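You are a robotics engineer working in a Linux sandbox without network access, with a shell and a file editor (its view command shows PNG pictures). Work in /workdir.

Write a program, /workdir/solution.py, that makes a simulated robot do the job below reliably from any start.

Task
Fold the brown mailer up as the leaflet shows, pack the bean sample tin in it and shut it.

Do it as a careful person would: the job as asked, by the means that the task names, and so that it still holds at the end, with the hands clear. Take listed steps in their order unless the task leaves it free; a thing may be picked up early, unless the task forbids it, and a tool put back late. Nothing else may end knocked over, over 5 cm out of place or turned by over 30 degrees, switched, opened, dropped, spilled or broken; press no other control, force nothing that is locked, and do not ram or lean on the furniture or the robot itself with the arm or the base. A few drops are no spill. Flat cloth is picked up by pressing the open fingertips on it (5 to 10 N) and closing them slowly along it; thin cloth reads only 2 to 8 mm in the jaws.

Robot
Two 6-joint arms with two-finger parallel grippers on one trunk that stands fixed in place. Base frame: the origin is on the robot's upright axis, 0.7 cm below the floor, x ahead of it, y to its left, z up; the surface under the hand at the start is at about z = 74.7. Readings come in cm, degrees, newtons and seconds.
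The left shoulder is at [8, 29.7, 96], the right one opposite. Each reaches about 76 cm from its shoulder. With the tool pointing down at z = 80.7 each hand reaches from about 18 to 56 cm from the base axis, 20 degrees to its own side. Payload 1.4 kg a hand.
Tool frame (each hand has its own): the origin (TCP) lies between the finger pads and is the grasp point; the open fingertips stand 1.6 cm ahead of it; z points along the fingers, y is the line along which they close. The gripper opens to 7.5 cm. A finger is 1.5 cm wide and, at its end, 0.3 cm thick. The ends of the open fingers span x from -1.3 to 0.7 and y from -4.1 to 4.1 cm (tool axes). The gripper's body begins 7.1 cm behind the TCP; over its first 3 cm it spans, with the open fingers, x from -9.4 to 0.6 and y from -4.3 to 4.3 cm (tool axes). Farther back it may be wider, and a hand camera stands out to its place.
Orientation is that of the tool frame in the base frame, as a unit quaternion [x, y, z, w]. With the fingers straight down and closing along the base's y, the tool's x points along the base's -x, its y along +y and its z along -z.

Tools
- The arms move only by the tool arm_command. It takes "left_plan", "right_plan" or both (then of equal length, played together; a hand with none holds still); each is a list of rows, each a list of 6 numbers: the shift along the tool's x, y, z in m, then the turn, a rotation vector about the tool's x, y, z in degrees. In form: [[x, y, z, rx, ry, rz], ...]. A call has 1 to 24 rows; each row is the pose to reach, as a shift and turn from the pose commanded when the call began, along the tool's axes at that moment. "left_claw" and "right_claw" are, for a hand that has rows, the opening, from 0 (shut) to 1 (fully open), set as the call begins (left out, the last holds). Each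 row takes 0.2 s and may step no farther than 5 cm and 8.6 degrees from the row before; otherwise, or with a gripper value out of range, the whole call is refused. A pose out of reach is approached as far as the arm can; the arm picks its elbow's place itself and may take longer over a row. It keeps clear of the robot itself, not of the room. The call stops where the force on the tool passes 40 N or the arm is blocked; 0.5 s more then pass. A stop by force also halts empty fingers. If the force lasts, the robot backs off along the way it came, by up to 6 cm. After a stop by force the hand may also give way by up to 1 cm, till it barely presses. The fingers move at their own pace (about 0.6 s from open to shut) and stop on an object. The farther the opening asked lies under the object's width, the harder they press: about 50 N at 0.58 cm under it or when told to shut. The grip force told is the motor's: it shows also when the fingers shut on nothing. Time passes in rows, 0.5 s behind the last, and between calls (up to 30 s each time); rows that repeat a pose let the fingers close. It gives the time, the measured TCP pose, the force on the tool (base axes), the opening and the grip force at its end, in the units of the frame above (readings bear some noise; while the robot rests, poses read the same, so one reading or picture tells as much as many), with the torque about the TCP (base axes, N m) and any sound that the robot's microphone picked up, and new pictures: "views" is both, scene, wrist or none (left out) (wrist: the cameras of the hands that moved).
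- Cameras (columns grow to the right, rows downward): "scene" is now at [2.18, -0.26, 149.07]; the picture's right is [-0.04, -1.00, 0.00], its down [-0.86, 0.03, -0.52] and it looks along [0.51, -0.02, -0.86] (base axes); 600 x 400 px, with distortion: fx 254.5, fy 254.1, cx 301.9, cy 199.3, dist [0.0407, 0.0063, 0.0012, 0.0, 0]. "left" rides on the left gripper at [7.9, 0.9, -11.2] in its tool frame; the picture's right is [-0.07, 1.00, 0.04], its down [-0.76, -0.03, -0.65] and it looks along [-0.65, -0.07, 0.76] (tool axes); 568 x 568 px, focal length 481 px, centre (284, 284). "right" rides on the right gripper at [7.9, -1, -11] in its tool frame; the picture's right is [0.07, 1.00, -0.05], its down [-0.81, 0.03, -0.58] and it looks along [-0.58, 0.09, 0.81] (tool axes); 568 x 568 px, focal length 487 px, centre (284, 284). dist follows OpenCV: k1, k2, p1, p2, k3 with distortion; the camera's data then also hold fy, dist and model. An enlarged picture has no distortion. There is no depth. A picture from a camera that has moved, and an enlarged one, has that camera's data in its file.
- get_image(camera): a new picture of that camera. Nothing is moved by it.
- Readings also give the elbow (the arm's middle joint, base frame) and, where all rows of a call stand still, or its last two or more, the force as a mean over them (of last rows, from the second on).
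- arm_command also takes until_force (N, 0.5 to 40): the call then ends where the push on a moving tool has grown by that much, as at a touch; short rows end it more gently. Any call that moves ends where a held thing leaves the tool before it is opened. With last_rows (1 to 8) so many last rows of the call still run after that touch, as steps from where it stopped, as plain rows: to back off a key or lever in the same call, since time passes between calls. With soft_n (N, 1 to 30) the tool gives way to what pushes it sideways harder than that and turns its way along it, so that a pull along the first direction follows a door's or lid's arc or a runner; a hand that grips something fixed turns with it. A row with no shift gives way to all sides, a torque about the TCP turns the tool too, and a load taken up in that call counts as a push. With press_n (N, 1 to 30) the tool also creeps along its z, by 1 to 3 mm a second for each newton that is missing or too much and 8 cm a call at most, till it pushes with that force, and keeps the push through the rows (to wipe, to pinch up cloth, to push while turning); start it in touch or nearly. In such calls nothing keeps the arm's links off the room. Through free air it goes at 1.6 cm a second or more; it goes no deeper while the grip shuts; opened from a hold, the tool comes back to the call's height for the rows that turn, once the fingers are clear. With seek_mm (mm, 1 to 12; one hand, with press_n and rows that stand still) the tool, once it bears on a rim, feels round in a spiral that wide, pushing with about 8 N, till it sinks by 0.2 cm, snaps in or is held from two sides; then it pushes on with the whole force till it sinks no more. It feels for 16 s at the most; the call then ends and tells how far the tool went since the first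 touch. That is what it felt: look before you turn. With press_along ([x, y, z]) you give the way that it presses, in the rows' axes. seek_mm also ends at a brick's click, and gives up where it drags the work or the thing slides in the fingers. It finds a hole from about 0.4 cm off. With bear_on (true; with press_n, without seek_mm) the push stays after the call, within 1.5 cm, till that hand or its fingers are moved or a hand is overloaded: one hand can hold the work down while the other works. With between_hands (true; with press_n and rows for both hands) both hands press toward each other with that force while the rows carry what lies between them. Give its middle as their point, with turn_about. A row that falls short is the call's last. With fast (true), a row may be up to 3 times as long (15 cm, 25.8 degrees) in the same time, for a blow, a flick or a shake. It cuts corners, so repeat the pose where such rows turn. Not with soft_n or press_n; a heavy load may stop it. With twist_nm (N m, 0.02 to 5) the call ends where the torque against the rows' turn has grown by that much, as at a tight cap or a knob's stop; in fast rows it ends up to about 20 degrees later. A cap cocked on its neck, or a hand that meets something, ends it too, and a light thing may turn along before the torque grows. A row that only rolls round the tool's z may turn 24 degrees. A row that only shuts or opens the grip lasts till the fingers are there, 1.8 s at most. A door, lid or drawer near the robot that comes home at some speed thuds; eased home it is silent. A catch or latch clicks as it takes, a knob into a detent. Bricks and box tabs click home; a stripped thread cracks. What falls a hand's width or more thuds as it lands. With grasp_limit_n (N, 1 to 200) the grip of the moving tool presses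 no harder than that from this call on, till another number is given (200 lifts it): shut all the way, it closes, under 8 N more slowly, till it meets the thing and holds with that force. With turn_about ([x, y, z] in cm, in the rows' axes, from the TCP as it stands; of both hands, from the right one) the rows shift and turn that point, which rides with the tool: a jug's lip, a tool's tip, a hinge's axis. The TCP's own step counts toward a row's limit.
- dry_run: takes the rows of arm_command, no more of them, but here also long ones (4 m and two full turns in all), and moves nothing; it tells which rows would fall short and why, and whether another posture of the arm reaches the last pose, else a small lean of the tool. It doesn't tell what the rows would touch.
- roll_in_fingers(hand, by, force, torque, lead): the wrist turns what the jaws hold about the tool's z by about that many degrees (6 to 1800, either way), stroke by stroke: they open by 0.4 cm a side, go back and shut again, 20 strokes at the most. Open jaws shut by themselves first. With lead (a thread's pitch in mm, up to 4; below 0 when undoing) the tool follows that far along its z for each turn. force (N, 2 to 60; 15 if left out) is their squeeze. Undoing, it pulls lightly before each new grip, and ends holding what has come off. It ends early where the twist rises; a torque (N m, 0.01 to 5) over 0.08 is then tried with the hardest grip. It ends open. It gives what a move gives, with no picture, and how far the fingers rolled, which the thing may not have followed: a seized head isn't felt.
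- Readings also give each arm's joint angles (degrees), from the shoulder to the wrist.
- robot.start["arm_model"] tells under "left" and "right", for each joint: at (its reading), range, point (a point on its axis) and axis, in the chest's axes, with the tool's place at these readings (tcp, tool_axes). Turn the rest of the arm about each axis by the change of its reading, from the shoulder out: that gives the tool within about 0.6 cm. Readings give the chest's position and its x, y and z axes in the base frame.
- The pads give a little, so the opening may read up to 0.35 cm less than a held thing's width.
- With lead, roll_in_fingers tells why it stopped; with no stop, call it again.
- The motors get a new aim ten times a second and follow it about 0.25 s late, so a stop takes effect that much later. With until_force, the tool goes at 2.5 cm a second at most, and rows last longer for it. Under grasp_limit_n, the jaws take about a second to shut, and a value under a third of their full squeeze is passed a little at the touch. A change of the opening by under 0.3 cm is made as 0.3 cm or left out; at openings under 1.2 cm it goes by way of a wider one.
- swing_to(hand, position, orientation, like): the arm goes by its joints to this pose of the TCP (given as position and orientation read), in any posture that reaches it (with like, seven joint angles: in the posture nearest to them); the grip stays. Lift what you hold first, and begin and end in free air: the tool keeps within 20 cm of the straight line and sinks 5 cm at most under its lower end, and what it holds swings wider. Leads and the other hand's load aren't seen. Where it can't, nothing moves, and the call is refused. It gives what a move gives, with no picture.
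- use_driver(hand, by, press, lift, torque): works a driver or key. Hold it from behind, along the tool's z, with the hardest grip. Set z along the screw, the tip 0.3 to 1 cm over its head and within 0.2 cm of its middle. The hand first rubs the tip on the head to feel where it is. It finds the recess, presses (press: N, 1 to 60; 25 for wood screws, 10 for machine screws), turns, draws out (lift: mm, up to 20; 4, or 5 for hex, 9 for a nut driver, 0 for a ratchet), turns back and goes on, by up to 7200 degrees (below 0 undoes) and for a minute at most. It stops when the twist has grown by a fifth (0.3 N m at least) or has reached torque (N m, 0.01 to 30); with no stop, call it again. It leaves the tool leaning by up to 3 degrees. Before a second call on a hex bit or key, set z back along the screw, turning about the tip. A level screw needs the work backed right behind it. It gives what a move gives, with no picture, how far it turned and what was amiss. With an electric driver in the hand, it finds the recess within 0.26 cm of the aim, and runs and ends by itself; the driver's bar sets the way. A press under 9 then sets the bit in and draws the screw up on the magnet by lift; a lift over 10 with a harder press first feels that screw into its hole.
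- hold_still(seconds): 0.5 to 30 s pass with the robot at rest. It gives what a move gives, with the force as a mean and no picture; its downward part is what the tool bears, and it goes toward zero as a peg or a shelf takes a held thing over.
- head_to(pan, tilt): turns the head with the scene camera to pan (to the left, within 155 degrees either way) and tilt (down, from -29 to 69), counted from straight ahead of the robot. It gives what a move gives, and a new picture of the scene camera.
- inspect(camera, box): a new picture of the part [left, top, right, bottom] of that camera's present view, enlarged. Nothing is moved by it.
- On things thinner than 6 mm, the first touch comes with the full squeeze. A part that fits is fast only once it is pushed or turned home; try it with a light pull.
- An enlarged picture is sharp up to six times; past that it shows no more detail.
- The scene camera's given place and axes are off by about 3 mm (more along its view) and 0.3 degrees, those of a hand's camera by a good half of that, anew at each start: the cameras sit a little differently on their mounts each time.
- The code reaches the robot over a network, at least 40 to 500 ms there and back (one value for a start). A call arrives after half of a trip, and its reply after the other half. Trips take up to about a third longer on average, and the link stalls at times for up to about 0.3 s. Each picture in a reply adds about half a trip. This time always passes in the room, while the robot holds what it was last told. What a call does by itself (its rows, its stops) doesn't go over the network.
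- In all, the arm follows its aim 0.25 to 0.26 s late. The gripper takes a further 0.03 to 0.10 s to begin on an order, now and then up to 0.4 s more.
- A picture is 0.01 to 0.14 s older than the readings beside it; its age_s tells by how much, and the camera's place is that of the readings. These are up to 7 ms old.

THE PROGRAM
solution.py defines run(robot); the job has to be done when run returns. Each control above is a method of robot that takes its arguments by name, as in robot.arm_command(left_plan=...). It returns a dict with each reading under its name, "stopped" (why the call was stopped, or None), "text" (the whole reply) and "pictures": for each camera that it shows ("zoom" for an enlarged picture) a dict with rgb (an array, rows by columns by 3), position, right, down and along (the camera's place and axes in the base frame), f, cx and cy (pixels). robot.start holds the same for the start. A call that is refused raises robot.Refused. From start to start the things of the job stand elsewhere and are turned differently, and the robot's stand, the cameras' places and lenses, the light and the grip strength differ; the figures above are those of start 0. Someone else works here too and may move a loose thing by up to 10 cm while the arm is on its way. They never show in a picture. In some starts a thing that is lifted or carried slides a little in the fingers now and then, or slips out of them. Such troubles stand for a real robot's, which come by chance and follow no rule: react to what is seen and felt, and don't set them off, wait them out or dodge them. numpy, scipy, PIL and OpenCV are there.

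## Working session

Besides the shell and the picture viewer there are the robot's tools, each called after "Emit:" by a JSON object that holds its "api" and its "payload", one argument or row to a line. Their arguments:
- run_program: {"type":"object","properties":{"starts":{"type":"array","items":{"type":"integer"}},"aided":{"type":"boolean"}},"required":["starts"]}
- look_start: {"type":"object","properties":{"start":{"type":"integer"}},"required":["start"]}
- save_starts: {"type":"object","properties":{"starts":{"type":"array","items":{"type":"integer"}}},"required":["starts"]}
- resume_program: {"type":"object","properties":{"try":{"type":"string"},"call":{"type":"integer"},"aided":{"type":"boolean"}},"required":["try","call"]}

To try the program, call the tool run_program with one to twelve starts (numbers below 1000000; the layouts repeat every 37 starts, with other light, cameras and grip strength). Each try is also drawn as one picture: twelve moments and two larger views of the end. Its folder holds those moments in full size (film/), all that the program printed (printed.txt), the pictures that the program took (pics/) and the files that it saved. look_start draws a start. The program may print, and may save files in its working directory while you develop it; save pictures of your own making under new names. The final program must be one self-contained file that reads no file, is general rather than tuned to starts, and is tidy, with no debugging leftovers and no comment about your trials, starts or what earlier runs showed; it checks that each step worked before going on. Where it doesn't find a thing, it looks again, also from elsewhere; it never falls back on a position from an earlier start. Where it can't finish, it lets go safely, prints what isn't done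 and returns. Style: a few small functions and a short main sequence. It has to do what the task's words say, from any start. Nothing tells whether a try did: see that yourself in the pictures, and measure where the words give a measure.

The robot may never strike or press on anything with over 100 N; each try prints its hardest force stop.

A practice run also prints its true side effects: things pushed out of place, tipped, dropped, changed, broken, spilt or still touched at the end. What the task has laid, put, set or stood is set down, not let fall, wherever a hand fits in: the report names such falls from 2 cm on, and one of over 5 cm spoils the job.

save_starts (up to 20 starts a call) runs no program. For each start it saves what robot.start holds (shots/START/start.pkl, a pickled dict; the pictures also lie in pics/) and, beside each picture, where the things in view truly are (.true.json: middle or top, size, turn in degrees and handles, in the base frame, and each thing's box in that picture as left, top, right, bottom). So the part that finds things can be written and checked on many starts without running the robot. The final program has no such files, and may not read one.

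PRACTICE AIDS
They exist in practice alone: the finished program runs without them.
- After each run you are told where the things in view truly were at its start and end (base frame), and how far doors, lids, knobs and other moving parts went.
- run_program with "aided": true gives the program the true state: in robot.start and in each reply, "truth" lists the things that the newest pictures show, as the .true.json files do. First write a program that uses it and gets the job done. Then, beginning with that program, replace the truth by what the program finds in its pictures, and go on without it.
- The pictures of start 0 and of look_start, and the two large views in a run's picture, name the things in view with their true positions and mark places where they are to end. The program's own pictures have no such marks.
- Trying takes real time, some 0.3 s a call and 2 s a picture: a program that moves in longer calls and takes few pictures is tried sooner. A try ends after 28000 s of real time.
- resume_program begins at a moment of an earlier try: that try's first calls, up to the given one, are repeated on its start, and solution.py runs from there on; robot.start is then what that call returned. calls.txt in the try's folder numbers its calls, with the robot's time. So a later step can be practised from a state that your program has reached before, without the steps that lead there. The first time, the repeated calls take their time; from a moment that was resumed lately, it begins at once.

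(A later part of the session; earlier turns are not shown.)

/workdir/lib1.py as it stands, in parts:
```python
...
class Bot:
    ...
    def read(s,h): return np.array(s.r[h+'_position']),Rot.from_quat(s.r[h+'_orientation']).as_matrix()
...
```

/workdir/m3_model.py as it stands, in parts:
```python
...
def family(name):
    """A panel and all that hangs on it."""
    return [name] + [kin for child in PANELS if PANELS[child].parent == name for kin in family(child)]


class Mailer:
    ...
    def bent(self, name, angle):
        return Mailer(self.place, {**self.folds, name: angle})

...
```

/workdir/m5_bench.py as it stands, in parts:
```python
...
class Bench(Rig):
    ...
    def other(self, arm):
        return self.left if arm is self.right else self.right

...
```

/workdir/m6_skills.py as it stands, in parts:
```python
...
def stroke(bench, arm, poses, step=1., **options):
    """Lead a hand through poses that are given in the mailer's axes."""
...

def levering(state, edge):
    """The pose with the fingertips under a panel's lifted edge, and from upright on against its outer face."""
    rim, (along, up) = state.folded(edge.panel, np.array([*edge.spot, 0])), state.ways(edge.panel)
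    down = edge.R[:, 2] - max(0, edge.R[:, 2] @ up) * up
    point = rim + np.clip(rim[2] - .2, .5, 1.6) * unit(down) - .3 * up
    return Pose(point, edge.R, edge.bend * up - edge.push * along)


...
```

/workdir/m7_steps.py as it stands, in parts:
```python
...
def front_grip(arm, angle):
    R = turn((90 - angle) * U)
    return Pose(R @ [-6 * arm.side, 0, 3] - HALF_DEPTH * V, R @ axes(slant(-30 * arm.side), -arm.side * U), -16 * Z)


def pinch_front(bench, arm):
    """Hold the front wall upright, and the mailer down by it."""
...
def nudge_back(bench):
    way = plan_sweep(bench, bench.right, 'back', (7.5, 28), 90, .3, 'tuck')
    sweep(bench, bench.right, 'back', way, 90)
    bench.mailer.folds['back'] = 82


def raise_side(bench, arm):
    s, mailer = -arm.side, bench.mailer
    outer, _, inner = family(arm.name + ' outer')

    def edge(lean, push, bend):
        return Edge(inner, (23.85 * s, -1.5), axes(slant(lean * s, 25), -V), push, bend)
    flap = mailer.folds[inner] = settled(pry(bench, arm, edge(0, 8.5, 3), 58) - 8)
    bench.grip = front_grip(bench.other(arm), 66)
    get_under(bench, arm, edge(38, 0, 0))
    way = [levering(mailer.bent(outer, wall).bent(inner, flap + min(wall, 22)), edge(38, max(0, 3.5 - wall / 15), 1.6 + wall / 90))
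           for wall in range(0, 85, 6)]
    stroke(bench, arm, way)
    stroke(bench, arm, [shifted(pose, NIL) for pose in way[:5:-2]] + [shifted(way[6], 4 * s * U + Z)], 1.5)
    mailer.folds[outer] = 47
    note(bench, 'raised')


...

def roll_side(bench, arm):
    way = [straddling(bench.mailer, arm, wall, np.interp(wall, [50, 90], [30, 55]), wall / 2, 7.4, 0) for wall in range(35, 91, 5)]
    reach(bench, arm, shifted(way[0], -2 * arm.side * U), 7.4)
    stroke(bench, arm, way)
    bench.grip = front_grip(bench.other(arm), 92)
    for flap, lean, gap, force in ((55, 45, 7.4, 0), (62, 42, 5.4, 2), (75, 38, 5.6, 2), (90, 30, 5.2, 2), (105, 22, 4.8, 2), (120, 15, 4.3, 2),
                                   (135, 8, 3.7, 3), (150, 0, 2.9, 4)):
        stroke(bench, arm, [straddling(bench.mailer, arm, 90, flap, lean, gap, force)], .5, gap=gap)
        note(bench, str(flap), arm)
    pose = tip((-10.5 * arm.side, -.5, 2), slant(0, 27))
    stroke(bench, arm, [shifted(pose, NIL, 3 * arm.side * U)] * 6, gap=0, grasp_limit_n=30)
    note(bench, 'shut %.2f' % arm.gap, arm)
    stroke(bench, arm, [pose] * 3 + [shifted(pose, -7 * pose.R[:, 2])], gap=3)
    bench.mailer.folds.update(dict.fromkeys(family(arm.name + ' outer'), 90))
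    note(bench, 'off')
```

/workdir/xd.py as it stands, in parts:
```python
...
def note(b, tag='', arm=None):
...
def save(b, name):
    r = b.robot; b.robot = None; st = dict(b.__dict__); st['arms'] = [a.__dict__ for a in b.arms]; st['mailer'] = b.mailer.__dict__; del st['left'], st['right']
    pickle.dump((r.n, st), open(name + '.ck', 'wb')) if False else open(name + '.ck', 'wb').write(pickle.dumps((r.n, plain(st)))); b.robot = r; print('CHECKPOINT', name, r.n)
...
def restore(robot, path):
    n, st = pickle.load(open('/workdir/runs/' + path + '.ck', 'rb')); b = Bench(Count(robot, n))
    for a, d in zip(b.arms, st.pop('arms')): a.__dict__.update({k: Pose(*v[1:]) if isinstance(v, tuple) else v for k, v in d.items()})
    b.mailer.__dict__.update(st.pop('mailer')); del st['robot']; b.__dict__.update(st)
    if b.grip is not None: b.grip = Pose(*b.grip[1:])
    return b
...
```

Emit:
{"api": "resume_program", "payload": {
  "try": "040_start3",
  "call": 240,
  "aided": true
}}

```text
start 3: the program ran to its end; ended at 743 s after 53 calls; force stops 0; side effects: roast box front is still touched; picture: runs/044_start3/film.png
truly, at the start (base frame, cm): brown mailer middle [37.5, -1.5, 75.0], turned -86.0 degrees; bean sample tin middle [57.6, -26.7, 76.5], turned -24.0 degrees; brown mailer inside top [37.9, -1.5, 75.1], turned -86.0 degrees; brown mailer right inner wall middle [38.9, -22.4, 75.0], turned to 0.0 degrees (shut 90.0, open 0.0); brown mailer right wall top middle [38.6, -18.9, 75.0], turned to 0.0 degrees (shut 90.0, open 0.0); brown mailer right outer wall middle [38.4, -15.5, 75.0], turned to 0.0 degrees (shut 90.0, open 0.0); brown mailer right front ear middle [28.7, -15.6, 75.0], turned to -0.0 degrees (shut 90.0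, open 0.0); brown mailer left front ear middle [26.9, 11.3, 75.0], turned to -0.0 degrees (shut 90.0, open 0.0); brown mailer front wall middle [27.7, -2.2, 75.0], turned to 0.0 degrees (shut 90.0, open 0.0); brown mailer right back ear middle [48.0, -14.3, 75.0], turned to 0.0 degrees (shut 90.0, open 0.0); brown mailer left outer wall middle [36.5, 12.5, 75.0], turned to 0.0 degrees (shut 90.0, open 0.0); brown mailer left wall top middle [36.3, 15.9, 75.0], turned to 0.0 degrees (shut 90.0, open 0.0); brown mailer left inner wall middle [36.1, 19.4, 75.0], turned to 0.0 degrees (shut 90.0, open 0.0); brown mailer left back ear middle [46.2, 12.6, 75.0], turned to 0.0 degrees (shut 90.0, open 0.0); brown mailer back wall middle [47.3, -0.8, 75.0], turned to -0.0 degrees (shut 90.0, open 0.0); brown mailer right lid wing middle [57.8, -12.2, 75.0], turned to 0.0 degrees (shut 90.0, open 0.0)
truly, at the end (base frame, cm): brown mailer middle [42.0, 2.5, 75.0], turned -94.0 degrees; bean sample tin middle [57.5, -26.7, 76.5], turned -24.0 degrees; brown mailer inside top [42.4, 2.4, 75.2], turned -94.0 degrees; brown mailer left front ear middle [39.2, 14.0, 77.9], turned to 75.3 degrees (shut 90.0, open 0.0); brown mailer front wall middle [35.5, 3.0, 78.1], turned to 91.8 degrees (shut 90.0, open 0.0); brown mailer right front ear middle [37.7, -7.9, 77.9], turned to 86.9 degrees (shut 90.0, open 0.0); brown mailer left outer wall middle [43.1, 16.4, 75.0], turned to 0.0 degrees (shut 90.0, open 0.0); brown mailer right back ear middle [45.4, -9.3, 78.4], turned to 70.6 degrees (shut 90.0, open 0.0); brown mailer right outer wall middle [41.0, -11.5, 75.5], turned to 8.9 degrees (shut 90.0, open 0.0); brown mailer left back ear middle [47.2, 13.7, 78.4], turned to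 68.1 degrees (shut 90.0, open 0.0); brown mailer right lid wing middle [48.0, -10.1, 87.9], turned to 0.0 degrees (shut 90.0, open 0.0); brown mailer right wall top middle [40.7, -14.9, 76.0], turned to -0.7 degrees (shut 90.0, open 0.0); brown mailer right inner wall middle [40.5, -17.6, 78.0], turned to 30.9 degrees (shut 90.0, open 0.0); brown mailer left wall top middle [43.4, 19.9, 75.0], turned to 0.8 degrees (shut 90.0, open 0.0); brown mailer back wall middle [49.1, 1.9, 78.1], turned to 82.6 degrees (shut 90.0, open 0.0); brown mailer left lid wing middle [48.6, 13.7, 87.8], turned to 32.5 degrees (shut 90.0, open 0.0)
truly, parts that move: brown mailer right inner wall turns from 90 (shut) to 0 (open) degrees: 0 at the start, 0 to 64.3 on the way, 30.9 at the end; brown mailer right wall top turns from 90 (shut) to 0 (open) degrees: 0 at the start, -0.7 to 14.5 on the way, -0.7 at the end; brown mailer right outer wall turns from 90 (shut) to 0 (open) degrees: 0 at the start, 0 to 10.7 on the way, 8.9 at the end; brown mailer right front ear turns from 90 (shut) to 0 (open) degrees: -0 at the start, -0 to 99 on the way, 86.9 at the end; brown mailer left front ear turns from 90 (shut) to 0 (open) degrees: -0 at the start, -0 to 75.4 on the way, 75.3 at the end; brown mailer front wall turns from 90 (shut) to 0 (open) degrees: 0 at the start, 0 to 92 on the way, 91.8 at the end; brown mailer right back ear turns from 90 (shut) to 0 (open) degrees: 0 at the start, 0 to 70.6 on the way, 70.6 at the end; brown mailer left outer wall turns from 90 (shut) to 0 (open) degrees: 0 at the start, 0 to 0 on the way, 0 at the end
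241  
-0(0.5) 5(0.4) 10(0.4) 16(0.3) 22(0.3) 28(0.3) 35(0.2) 40(0.2) 47(0.2) 56(0.1) 70(-0.0) 256 pried MOVED [0.1 0.2 0.  0.7] tilt 0 Rinner=31 
259 under r tip [22.  -1.3  0.9] err [-0.4 -0.5  0. ] m32 Rinner=34 front=65 
263 raised Rinner=31 Rtop=-1 Router=11 back=79 
  plan tuck [1.8 1.3 1.2] [(60, 0, 20), (45, 0, 20), (45, 0, 20)]
267 top r tip [ 7.7  4.6 21.2] err [ 0.2  0.  -0.1] m39 back=89 
269 swept back=83 
CHECKPOINT raised 269
275 55 r tip [10.2 -1.6  6.1] err [ 0.1 -1.1 -1. ] m33 front=92 Router=2 
277 62 r tip [ 9.6 -1.6  6.1] err [ 0.4 -1.1 -1.3] m36 Rfront ear=77 
279 75 r tip [ 9.  -1.5  5.8] err [ 0.  -1.  -0.9] m38 Rfront ear=84 Router=7 
281 90 r tip [ 8.7 -1.5  5.3] err [-0.1 -1.  -0.7] m42 Rfront ear=85 Router=9 
283 105 r tip [ 8.9 -1.4  4.5] err [ 0.  -0.9 -0.8] m47 
285 120 r tip [ 9.2 -1.4  3.8] err [ 0.3 -0.9 -0.8] m52 
287 135 r tip [ 8.9 -1.1  3.4] err [-0.2 -0.6 -0.5] m57 Rfront ear=88 
289 150 r tip [ 8.4 -0.7  3.2] err [-1.  -0.2 -0.2] m63 Rfront ear=98 
291 shut 0.31 r tip [9.6 0.1 2.6] err [-0.9  0.6  0.6] m60 
293 off Rfront ear=87 
CHECKPOINT right 293
```

```bash
cd /workdir && python3 - <<'E'
s=open('m6_skills.py').read()
s=s.replace("def levering(state, edge):","def levering(state, edge, depth=1.6):").replace("np.clip(rim[2] - .2, .5, 1.6)","np.clip(rim[2] - .2, .5, depth)")
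open('m6_skills.py','w').write(s)
s=open('m7_steps.py').read()
s=s.replace("""    way = [levering(mailer.bent(outer, wall).bent(inner, flap + min(wall, 22)), edge(38, max(0, 3.5 - wall / 15), 1.6 + wall / 90))
           for wall in range(0, 85, 6)]
    stroke(bench, arm, way)
""","""    way = [levering(mailer.bent(outer, wall).bent(inner, flap + np.interp(wall, [0, 18, 60], [0, 18, 6])),
                    edge(38, np.interp(wall, [0, 50, 70], [3.5, 2.5, 0]), 1.6 + wall / 45), np.interp(wall, [10, 60], [1.6, 4.5]))
           for wall in range(0, 91, 6)]
    stroke(bench, arm, way)
    note(bench, 'top', arm)
""").replace("front_grip(bench.other(arm), 66)","front_grip(bench.other(arm), 64)")
open('m7_steps.py','w').write(s)
E
cat > x4.py <<'E'
def main(robot):
    b=restore(robot,'037_start3/ears');L,R=b.arms;note(b)
    pinch_front(b,L);raise_side(b,R);nudge_back(b);save(b,'raised');roll_side(b,R);save(b,'right')
E
./mk x4.py
```

```text
(no output)
```

Emit:
{"api": "resume_program", "payload": {
  "try": "037_start3",
  "call": 222,
  "aided": true
}}

```text
start 3: the program ran to its end; ended at 719 s after 63 calls; force stops 0; side effects: roast box front is still touched; roast box right inner is still touched; picture: runs/045_start3/film.png
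truly, at the start (base frame, cm): brown mailer middle [37.5, -1.5, 75.0], turned -86.0 degrees; bean sample tin middle [57.6, -26.7, 76.5], turned -24.0 degrees; brown mailer inside top [37.9, -1.5, 75.1], turned -86.0 degrees; brown mailer right inner wall middle [38.9, -22.4, 75.0], turned to 0.0 degrees (shut 90.0, open 0.0); brown mailer right wall top middle [38.6, -18.9, 75.0], turned to 0.0 degrees (shut 90.0, open 0.0); brown mailer right outer wall middle [38.4, -15.5, 75.0], turned to 0.0 degrees (shut 90.0, open 0.0); brown mailer right front ear middle [28.7, -15.6, 75.0], turned to -0.0 degrees (shut 90.0, open 0.0); brown mailer left front ear middle [26.9, 11.3, 75.0], turned to -0.0 degrees (shut 90.0, open 0.0); brown mailer front wall middle [27.7, -2.2, 75.0], turned to 0.0 degrees (shut 90.0, open 0.0); brown mailer right back ear middle [48.0, -14.3, 75.0], turned to 0.0 degrees (shut 90.0, open 0.0); brown mailer left outer wall middle [36.5, 12.5, 75.0], turned to 0.0 degrees (shut 90.0, open 0.0); brown mailer left wall top middle [36.3, 15.9, 75.0], turned to 0.0 degrees (shut 90.0, open 0.0); brown mailer left inner wall middle [36.1, 19.4, 75.0], turned to 0.0 degrees (shut 90.0, open 0.0); brown mailer left back ear middle [46.2, 12.6, 75.0], turned to 0.0 degrees (shut 90.0, open 0.0); brown mailer back wall middle [47.3, -0.8, 75.0], turned to -0.0 degrees (shut 90.0, open 0.0); brown mailer right lid wing middle [57.8, -12.2, 75.0], turned to 0.0 degrees (shut 90.0, open 0.0)
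truly, at the end (base frame, cm): brown mailer middle [40.9, 2.0, 75.6], turned -100.0 degrees; bean sample tin middle [57.5, -26.7, 76.5], turned -24.0 degrees; brown mailer inside top [41.3, 1.9, 75.7], turned -100.0 degrees; brown mailer right wall top middle [39.0, -8.8, 82.8], turned to -3.0 degrees (shut 90.0, open 0.0); brown mailer right inner wall middle [39.1, -8.2, 86.1], turned to 15.5 degrees (shut 90.0, open 0.0); brown mailer right outer wall middle [39.0, -8.7, 79.3], turned to 86.7 degrees (shut 90.0, open 0.0); brown mailer right front ear middle [35.6, -7.7, 79.0], turned to 89.5 degrees (shut 90.0, open 0.0); brown mailer front wall middle [34.4, 3.2, 78.6], turned to 91.6 degrees (shut 90.0, open 0.0); brown mailer left outer wall middle [43.3, 15.7, 75.1], turned to 2.8 degrees (shut 90.0, open 0.0); brown mailer right lid wing middle [47.8, -10.8, 88.9], turned to -0.0 degrees (shut 90.0, open 0.0); brown mailer left back ear middle [47.7, 12.7, 78.8], turned to 68.1 degrees (shut 90.0, open 0.0); brown mailer left wall top middle [43.9, 19.2, 75.1], turned to 0.8 degrees (shut 90.0, open 0.0); brown mailer back wall middle [48.4, 0.8, 78.7], turned to 73.1 degrees (shut 90.0, open 0.0); brown mailer left inner wall middle [44.4, 22.6, 75.1], turned to 0.0 degrees (shut 90.0, open 0.0); brown mailer left lid wing middle [50.6, 12.8, 87.8], turned to 32.5 degrees (shut 90.0, open 0.0); brown mailer lid middle [49.8, 1.0, 88.1], turned to 11.7 degrees (shut 90.0, open 0.0)
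truly, parts that move: brown mailer right inner wall turns from 90 (shut) to 0 (open) degrees: 0 at the start, 0 to 76.4 on the way, 15.5 at the end; brown mailer right wall top turns from 90 (shut) to 0 (open) degrees: 0 at the start, -3.7 to 14.6 on the way, -3 at the end; brown mailer right outer wall turns from 90 (shut) to 0 (open) degrees: 0 at the start, 0 to 90.4 on the way, 86.7 at the end; brown mailer right front ear turns from 90 (shut) to 0 (open) degrees: -0 at the start, -0 to 90 on the way, 89.5 at the end; brown mailer left front ear turns from 90 (shut) to 0 (open) degrees: -0 at the start, -0 to 75.4 on the way, 75.4 at the end; brown mailer front wall turns from 90 (shut) to 0 (open) degrees: 0 at the start, 0 to 92 on the way, 91.6 at the end; brown mailer right back ear turns from 90 (shut) to 0 (open) degrees: 0 at the start, 0 to 90.2 on the way, 88.5 at the end; brown mailer left outer wall turns from 90 (shut) to 0 (open) degrees: 0 at the start, 0 to 2.8 on the way, 2.8 at the end
223  
  hold [7. 0.] [-0.3  0.2 -1. ] [ 0.4 -0.9 -0.3] -20.0 1.0
234 pinched l tip [-5.7 -6.1  3.5] err [0.3 0.5 0.7] m53 MOVED [ 0.5 -0.1  0.  -1.3] tilt 0 front=89 
-0(0.5) 5(0.5) 11(0.4) 17(0.3) 23(0.3) 28(0.3) 35(0.3) 41(0.2) 49(0.1) 61(0.0) 247 pried Rinner=24 
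250 under r tip [22.2 -1.1  0.6] err [-0.5 -0.3  0.2] m32 Rinner=29 Rtop=2 front=63 
253 top r tip [9.  0.8 9.8] err [-0.5 -1.2 -0.3] m48 Rinner=74 Rtop=10 Router=62 Rback ear=77 Rfront ear=74 
255 raised Rinner=37 Rtop=0 Router=22 Rfront ear=73 Rback ear=70 
  plan tuck [2.  1.7 1.4 1.3] [(60, 15, -60), (60, 15, -60), (60, 0, -60), (60, 0, -60)]
259 top r tip [ 7.7  4.7 21.2] err [ 0.2  0.2 -0.1] m31 MOVED [ 0.  -0.   0.1  0.1] tilt 1 lid=15 back=86 
261 swept back=83 lid=12 
CHECKPOINT raised 261
267 55 r tip [10.5 -0.8  6.5] err [ 0.4 -0.3 -0.6] m34 Rinner=42 Router=61 Rfront ear=89 front=92 Rback ear=79 back=74 
269 62 r tip [10.3 -0.7  6.2] err [ 1.1 -0.2 -1.3] m36 Rtop=-4 Rinner=26 Router=74 Rback ear=84 
271 75 r tip [ 9.7 -0.7  6. ] err [ 0.8 -0.2 -0.7] m38 Rinner=28 Router=76 
273 90 r tip [ 9.7 -0.8  5.2] err [ 0.9 -0.3 -0.8] m43 Rinner=33 
275 105 r tip [ 9.8 -0.9  4.5] err [ 1.  -0.4 -0.9] m48 Rtop=0 Router=72 Rinner=40 
277 120 r tip [ 9.8 -1.   4. ] err [ 0.9 -0.5 -0.6] m52 Router=75 Rinner=44 
279 135 r tip [ 9.7 -1.1  3.9] err [ 0.6 -0.6 -0.1] m57 Router=80 Rback ear=86 
281 150 r tip [ 9.2 -1.   4.2] err [-0.2 -0.5  0.8] m63 Router=90 Rinner=34 Rback ear=90 
283 shut 3.77 r tip [ 9.3 -0.9  4.2] err [-1.2 -0.4  2.2] m60 Rtop=-1 
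285 off MOVED [-1.2 -0.6  0.6 -5.7] tilt 3 Rtop=-3 Rinner=16 Router=87 Louter=3 
CHECKPOINT right 285
```

```bash
cd /workdir && python3 - <<'E'
s=open('m7_steps.py').read()
s=s.replace("""flap + np.interp(wall, [0, 18, 60], [0, 18, 6])),
                    edge(38, np.interp(wall, [0, 50, 70], [3.5, 2.5, 0]), 1.6 + wall / 45), np.interp(wall, [10, 60], [1.6, 4.5]))""",
"""flap + min(wall, 20)),
                    edge(38, max(0, 3.5 - wall / 15), 1.6 + wall / 70))""")
s=s.replace("""np.interp(wall, [50, 90], [30, 55]), wall / 2, 7.4, 0) for wall in range(35, 91, 5)]""","""np.interp(wall, [rest, 90], [flap, 55]), wall / 2, 7.4, 0) for wall in np.linspace(rest - 8, 90, 12)]""")
s=s.replace("def roll_side(bench, arm):\n","def roll_side(bench, arm):\n    rest, _, flap = (bench.mailer.folds[name] for name in family(arm.name + ' outer'))\n")
open('m7_steps.py','w').write(s)
E
./mk x4.py
```

```text
(no output)
```

Emit:
{"api": "resume_program", "payload": {
  "try": "037_start3",
  "call": 222,
  "aided": true
}}

```text
start 3: the program ran to its end; ended at 720 s after 63 calls; force stops 0; side effects: roast box front is still touched; roast box right inner is still touched; picture: runs/046_start3/film.png
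truly, at the start (base frame, cm): brown mailer middle [37.5, -1.5, 75.0], turned -86.0 degrees; bean sample tin middle [57.6, -26.7, 76.5], turned -24.0 degrees; brown mailer inside top [37.9, -1.5, 75.1], turned -86.0 degrees; brown mailer right inner wall middle [38.9, -22.4, 75.0], turned to 0.0 degrees (shut 90.0, open 0.0); brown mailer right wall top middle [38.6, -18.9, 75.0], turned to 0.0 degrees (shut 90.0, open 0.0); brown mailer right outer wall middle [38.4, -15.5, 75.0], turned to 0.0 degrees (shut 90.0, open 0.0); brown mailer right front ear middle [28.7, -15.6, 75.0], turned to -0.0 degrees (shut 90.0, open 0.0); brown mailer left front ear middle [26.9, 11.3, 75.0], turned to -0.0 degrees (shut 90.0, open 0.0); brown mailer front wall middle [27.7, -2.2, 75.0], turned to 0.0 degrees (shut 90.0, open 0.0); brown mailer right back ear middle [48.0, -14.3, 75.0], turned to 0.0 degrees (shut 90.0, open 0.0); brown mailer left outer wall middle [36.5, 12.5, 75.0], turned to 0.0 degrees (shut 90.0, open 0.0); brown mailer left wall top middle [36.3, 15.9, 75.0], turned to 0.0 degrees (shut 90.0, open 0.0); brown mailer left inner wall middle [36.1, 19.4, 75.0], turned to 0.0 degrees (shut 90.0, open 0.0); brown mailer left back ear middle [46.2, 12.6, 75.0], turned to 0.0 degrees (shut 90.0, open 0.0); brown mailer back wall middle [47.3, -0.8, 75.0], turned to -0.0 degrees (shut 90.0, open 0.0); brown mailer right lid wing middle [57.8, -12.2, 75.0], turned to 0.0 degrees (shut 90.0, open 0.0)
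truly, at the end (base frame, cm): brown mailer middle [42.0, 2.4, 75.0], turned -95.0 degrees; bean sample tin middle [57.5, -26.7, 76.5], turned -24.0 degrees; brown mailer inside top [42.4, 2.4, 75.2], turned -95.0 degrees; brown mailer right inner wall middle [41.2, -8.1, 82.4], turned to 83.4 degrees (shut 90.0, open 0.0); brown mailer right wall top middle [40.9, -11.0, 81.1], turned to 12.1 degrees (shut 90.0, open 0.0); brown mailer right front ear middle [37.6, -7.8, 77.9], turned to 88.9 degrees (shut 90.0, open 0.0); brown mailer front wall middle [35.5, 3.0, 78.1], turned to 91.6 degrees (shut 90.0, open 0.0); brown mailer right outer wall middle [41.1, -9.7, 77.9], turned to 65.8 degrees (shut 90.0, open 0.0); brown mailer left outer wall middle [43.2, 16.4, 75.0], turned to 0.0 degrees (shut 90.0, open 0.0); brown mailer left back ear middle [47.4, 13.6, 78.5], turned to 68.1 degrees (shut 90.0, open 0.0); brown mailer right lid wing middle [48.7, -10.2, 87.8], turned to -0.0 degrees (shut 90.0, open 0.0); brown mailer left wall top middle [43.5, 19.9, 75.0], turned to 0.8 degrees (shut 90.0, open 0.0); brown mailer back wall middle [49.2, 1.8, 78.1], turned to 79.4 degrees (shut 90.0, open 0.0); brown mailer left lid wing middle [49.4, 13.6, 87.8], turned to 32.5 degrees (shut 90.0, open 0.0); brown mailer lid middle [49.7, 1.8, 87.7], turned to 11.6 degrees (shut 90.0, open 0.0); brown mailer left inner wall middle [43.7, 23.3, 75.1], turned to 0.0 degrees (shut 90.0, open 0.0)
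truly, parts that move: brown mailer right inner wall turns from 90 (shut) to 0 (open) degrees: 0 at the start, 0 to 116.6 on the way, 83.4 at the end; brown mailer right wall top turns from 90 (shut) to 0 (open) degrees: 0 at the start, -0.4 to 24.2 on the way, 12.1 at the end; brown mailer right outer wall turns from 90 (shut) to 0 (open) degrees: 0 at the start, 0 to 91.1 on the way, 65.8 at the end; brown mailer right front ear turns from 90 (shut) to 0 (open) degrees: -0 at the start, -0 to 93.2 on the way, 88.9 at the end; brown mailer left front ear turns from 90 (shut) to 0 (open) degrees: -0 at the start, -0 to 75.4 on the way, 75.3 at the end; brown mailer front wall turns from 90 (shut) to 0 (open) degrees: 0 at the start, 0 to 91.9 on the way, 91.6 at the end; brown mailer right back ear turns from 90 (shut) to 0 (open) degrees: 0 at the start, 0 to 93.3 on the way, 83.5 at the end; brown mailer left outer wall turns from 90 (shut) to 0 (open) degrees: 0 at the start, 0 to 0 on the way, 0 at the end
223  
  hold [7. 0.] [-0.3  0.2 -1. ] [ 0.4 -0.9 -0.3] -20.0 1.0
234 pinched l tip [-5.7 -6.   3.5] err [0.3 0.6 0.7] m53 MOVED [ 0.6 -0.1  0.  -1.3] tilt 0 front=88 
-1(0.5) 6(0.4) 12(0.4) 19(0.3) 25(0.3) 32(0.3) 39(0.2) 46(0.2) 60(0.1) 246 pried MOVED [0.2 0.2 0.  0.7] tilt 0 Rinner=22 
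249 under r tip [22.2 -1.3  0.4] err [-0.5 -0.4 -0. ] m32 Rinner=28 Rtop=3 front=63 
252 top r tip [ 7.3 -0.7 10.9] err [ 0.1 -0.7 -0.6] m47 Rinner=39 Rtop=8 Rfront ear=89 Router=89 Rback ear=89 
254 raised Rinner=24 Rtop=1 Router=44 Rfront ear=73 Rback ear=70 
  plan tuck [2.  1.7 1.4 1.3] [(60, 15, -60), (60, 15, -60), (60, 0, -60), (60, 0, -60)]
258 top r tip [ 7.7  4.5 21.2] err [ 0.2  0.1 -0.2] m31 lid=14 back=88 
260 swept back=82 lid=12 Rback ear=76 
CHECKPOINT raised 260
267 55 r tip [10.3 -0.9  6.7] err [ 0.2 -0.4 -0.4] m33 Rtop=11 Rinner=44 Router=90 Rfront ear=90 front=92 Rback ear=91 back=76 
269 62 r tip [ 9.  -0.8  7.4] err [-0.1 -0.3 -0.1] m36 Rtop=13 Rinner=49 
271 75 r tip [ 8.8 -0.8  6.9] err [-0.2 -0.3  0.2] m38 Rinner=58 
273 90 r tip [ 8.7 -0.8  6. ] err [-0.1 -0.3 -0. ] m43 Rinner=76 
275 105 r tip [ 8.7 -0.7  5.3] err [-0.2 -0.2 -0. ] m48 Rtop=12 Rinner=91 
277 120 r tip [ 9.  -0.6  4.5] err [ 0.1 -0.1 -0.1] m52 Rinner=110 Rtop=10 
279 135 r tip [ 9.1 -0.6  4.5] err [-0.1 -0.1  0.6] m57 Rinner=113 Rtop=13 
281 150 r tip [ 9.3 -0.7  4.3] err [-0.1 -0.2  1. ] m63 Rtop=20 
283 shut 2.72 r tip [ 9.7 -0.6  4.3] err [-0.8 -0.1  2.3] m60 Rtop=24 Rinner=117 
285 off Rinner=83 Rtop=12 Router=66 Rback ear=84 
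CHECKPOINT right 285
```

```bash
cd /workdir && ls && wc -l m*.py x*.py
```

```text
dev.py
dl.py
fake.py
lg.py
lib1.py
m1_geom.py
m2_motion.py
m3_model.py
m4_vision.py
m5_bench.py
m6_skills.py
m7_steps.py
mk
model0.py
mont.py
old
pics
runs
sh.py
shots
solution.py
start0
t1.py
t2.py
x1.py
x2.py
x3.py
x4.py
x5.py
xd.py
  146 m1_geom.py
  133 m2_motion.py
  105 m3_model.py
  205 m4_vision.py
  136 m5_bench.py
  225 m6_skills.py
  169 m7_steps.py
   27 model0.py
   17 mont.py
   17 x1.py
   18 x2.py
    3 x3.py
    3 x4.py
   16 x5.py
   83 xd.py
 1303 total
```

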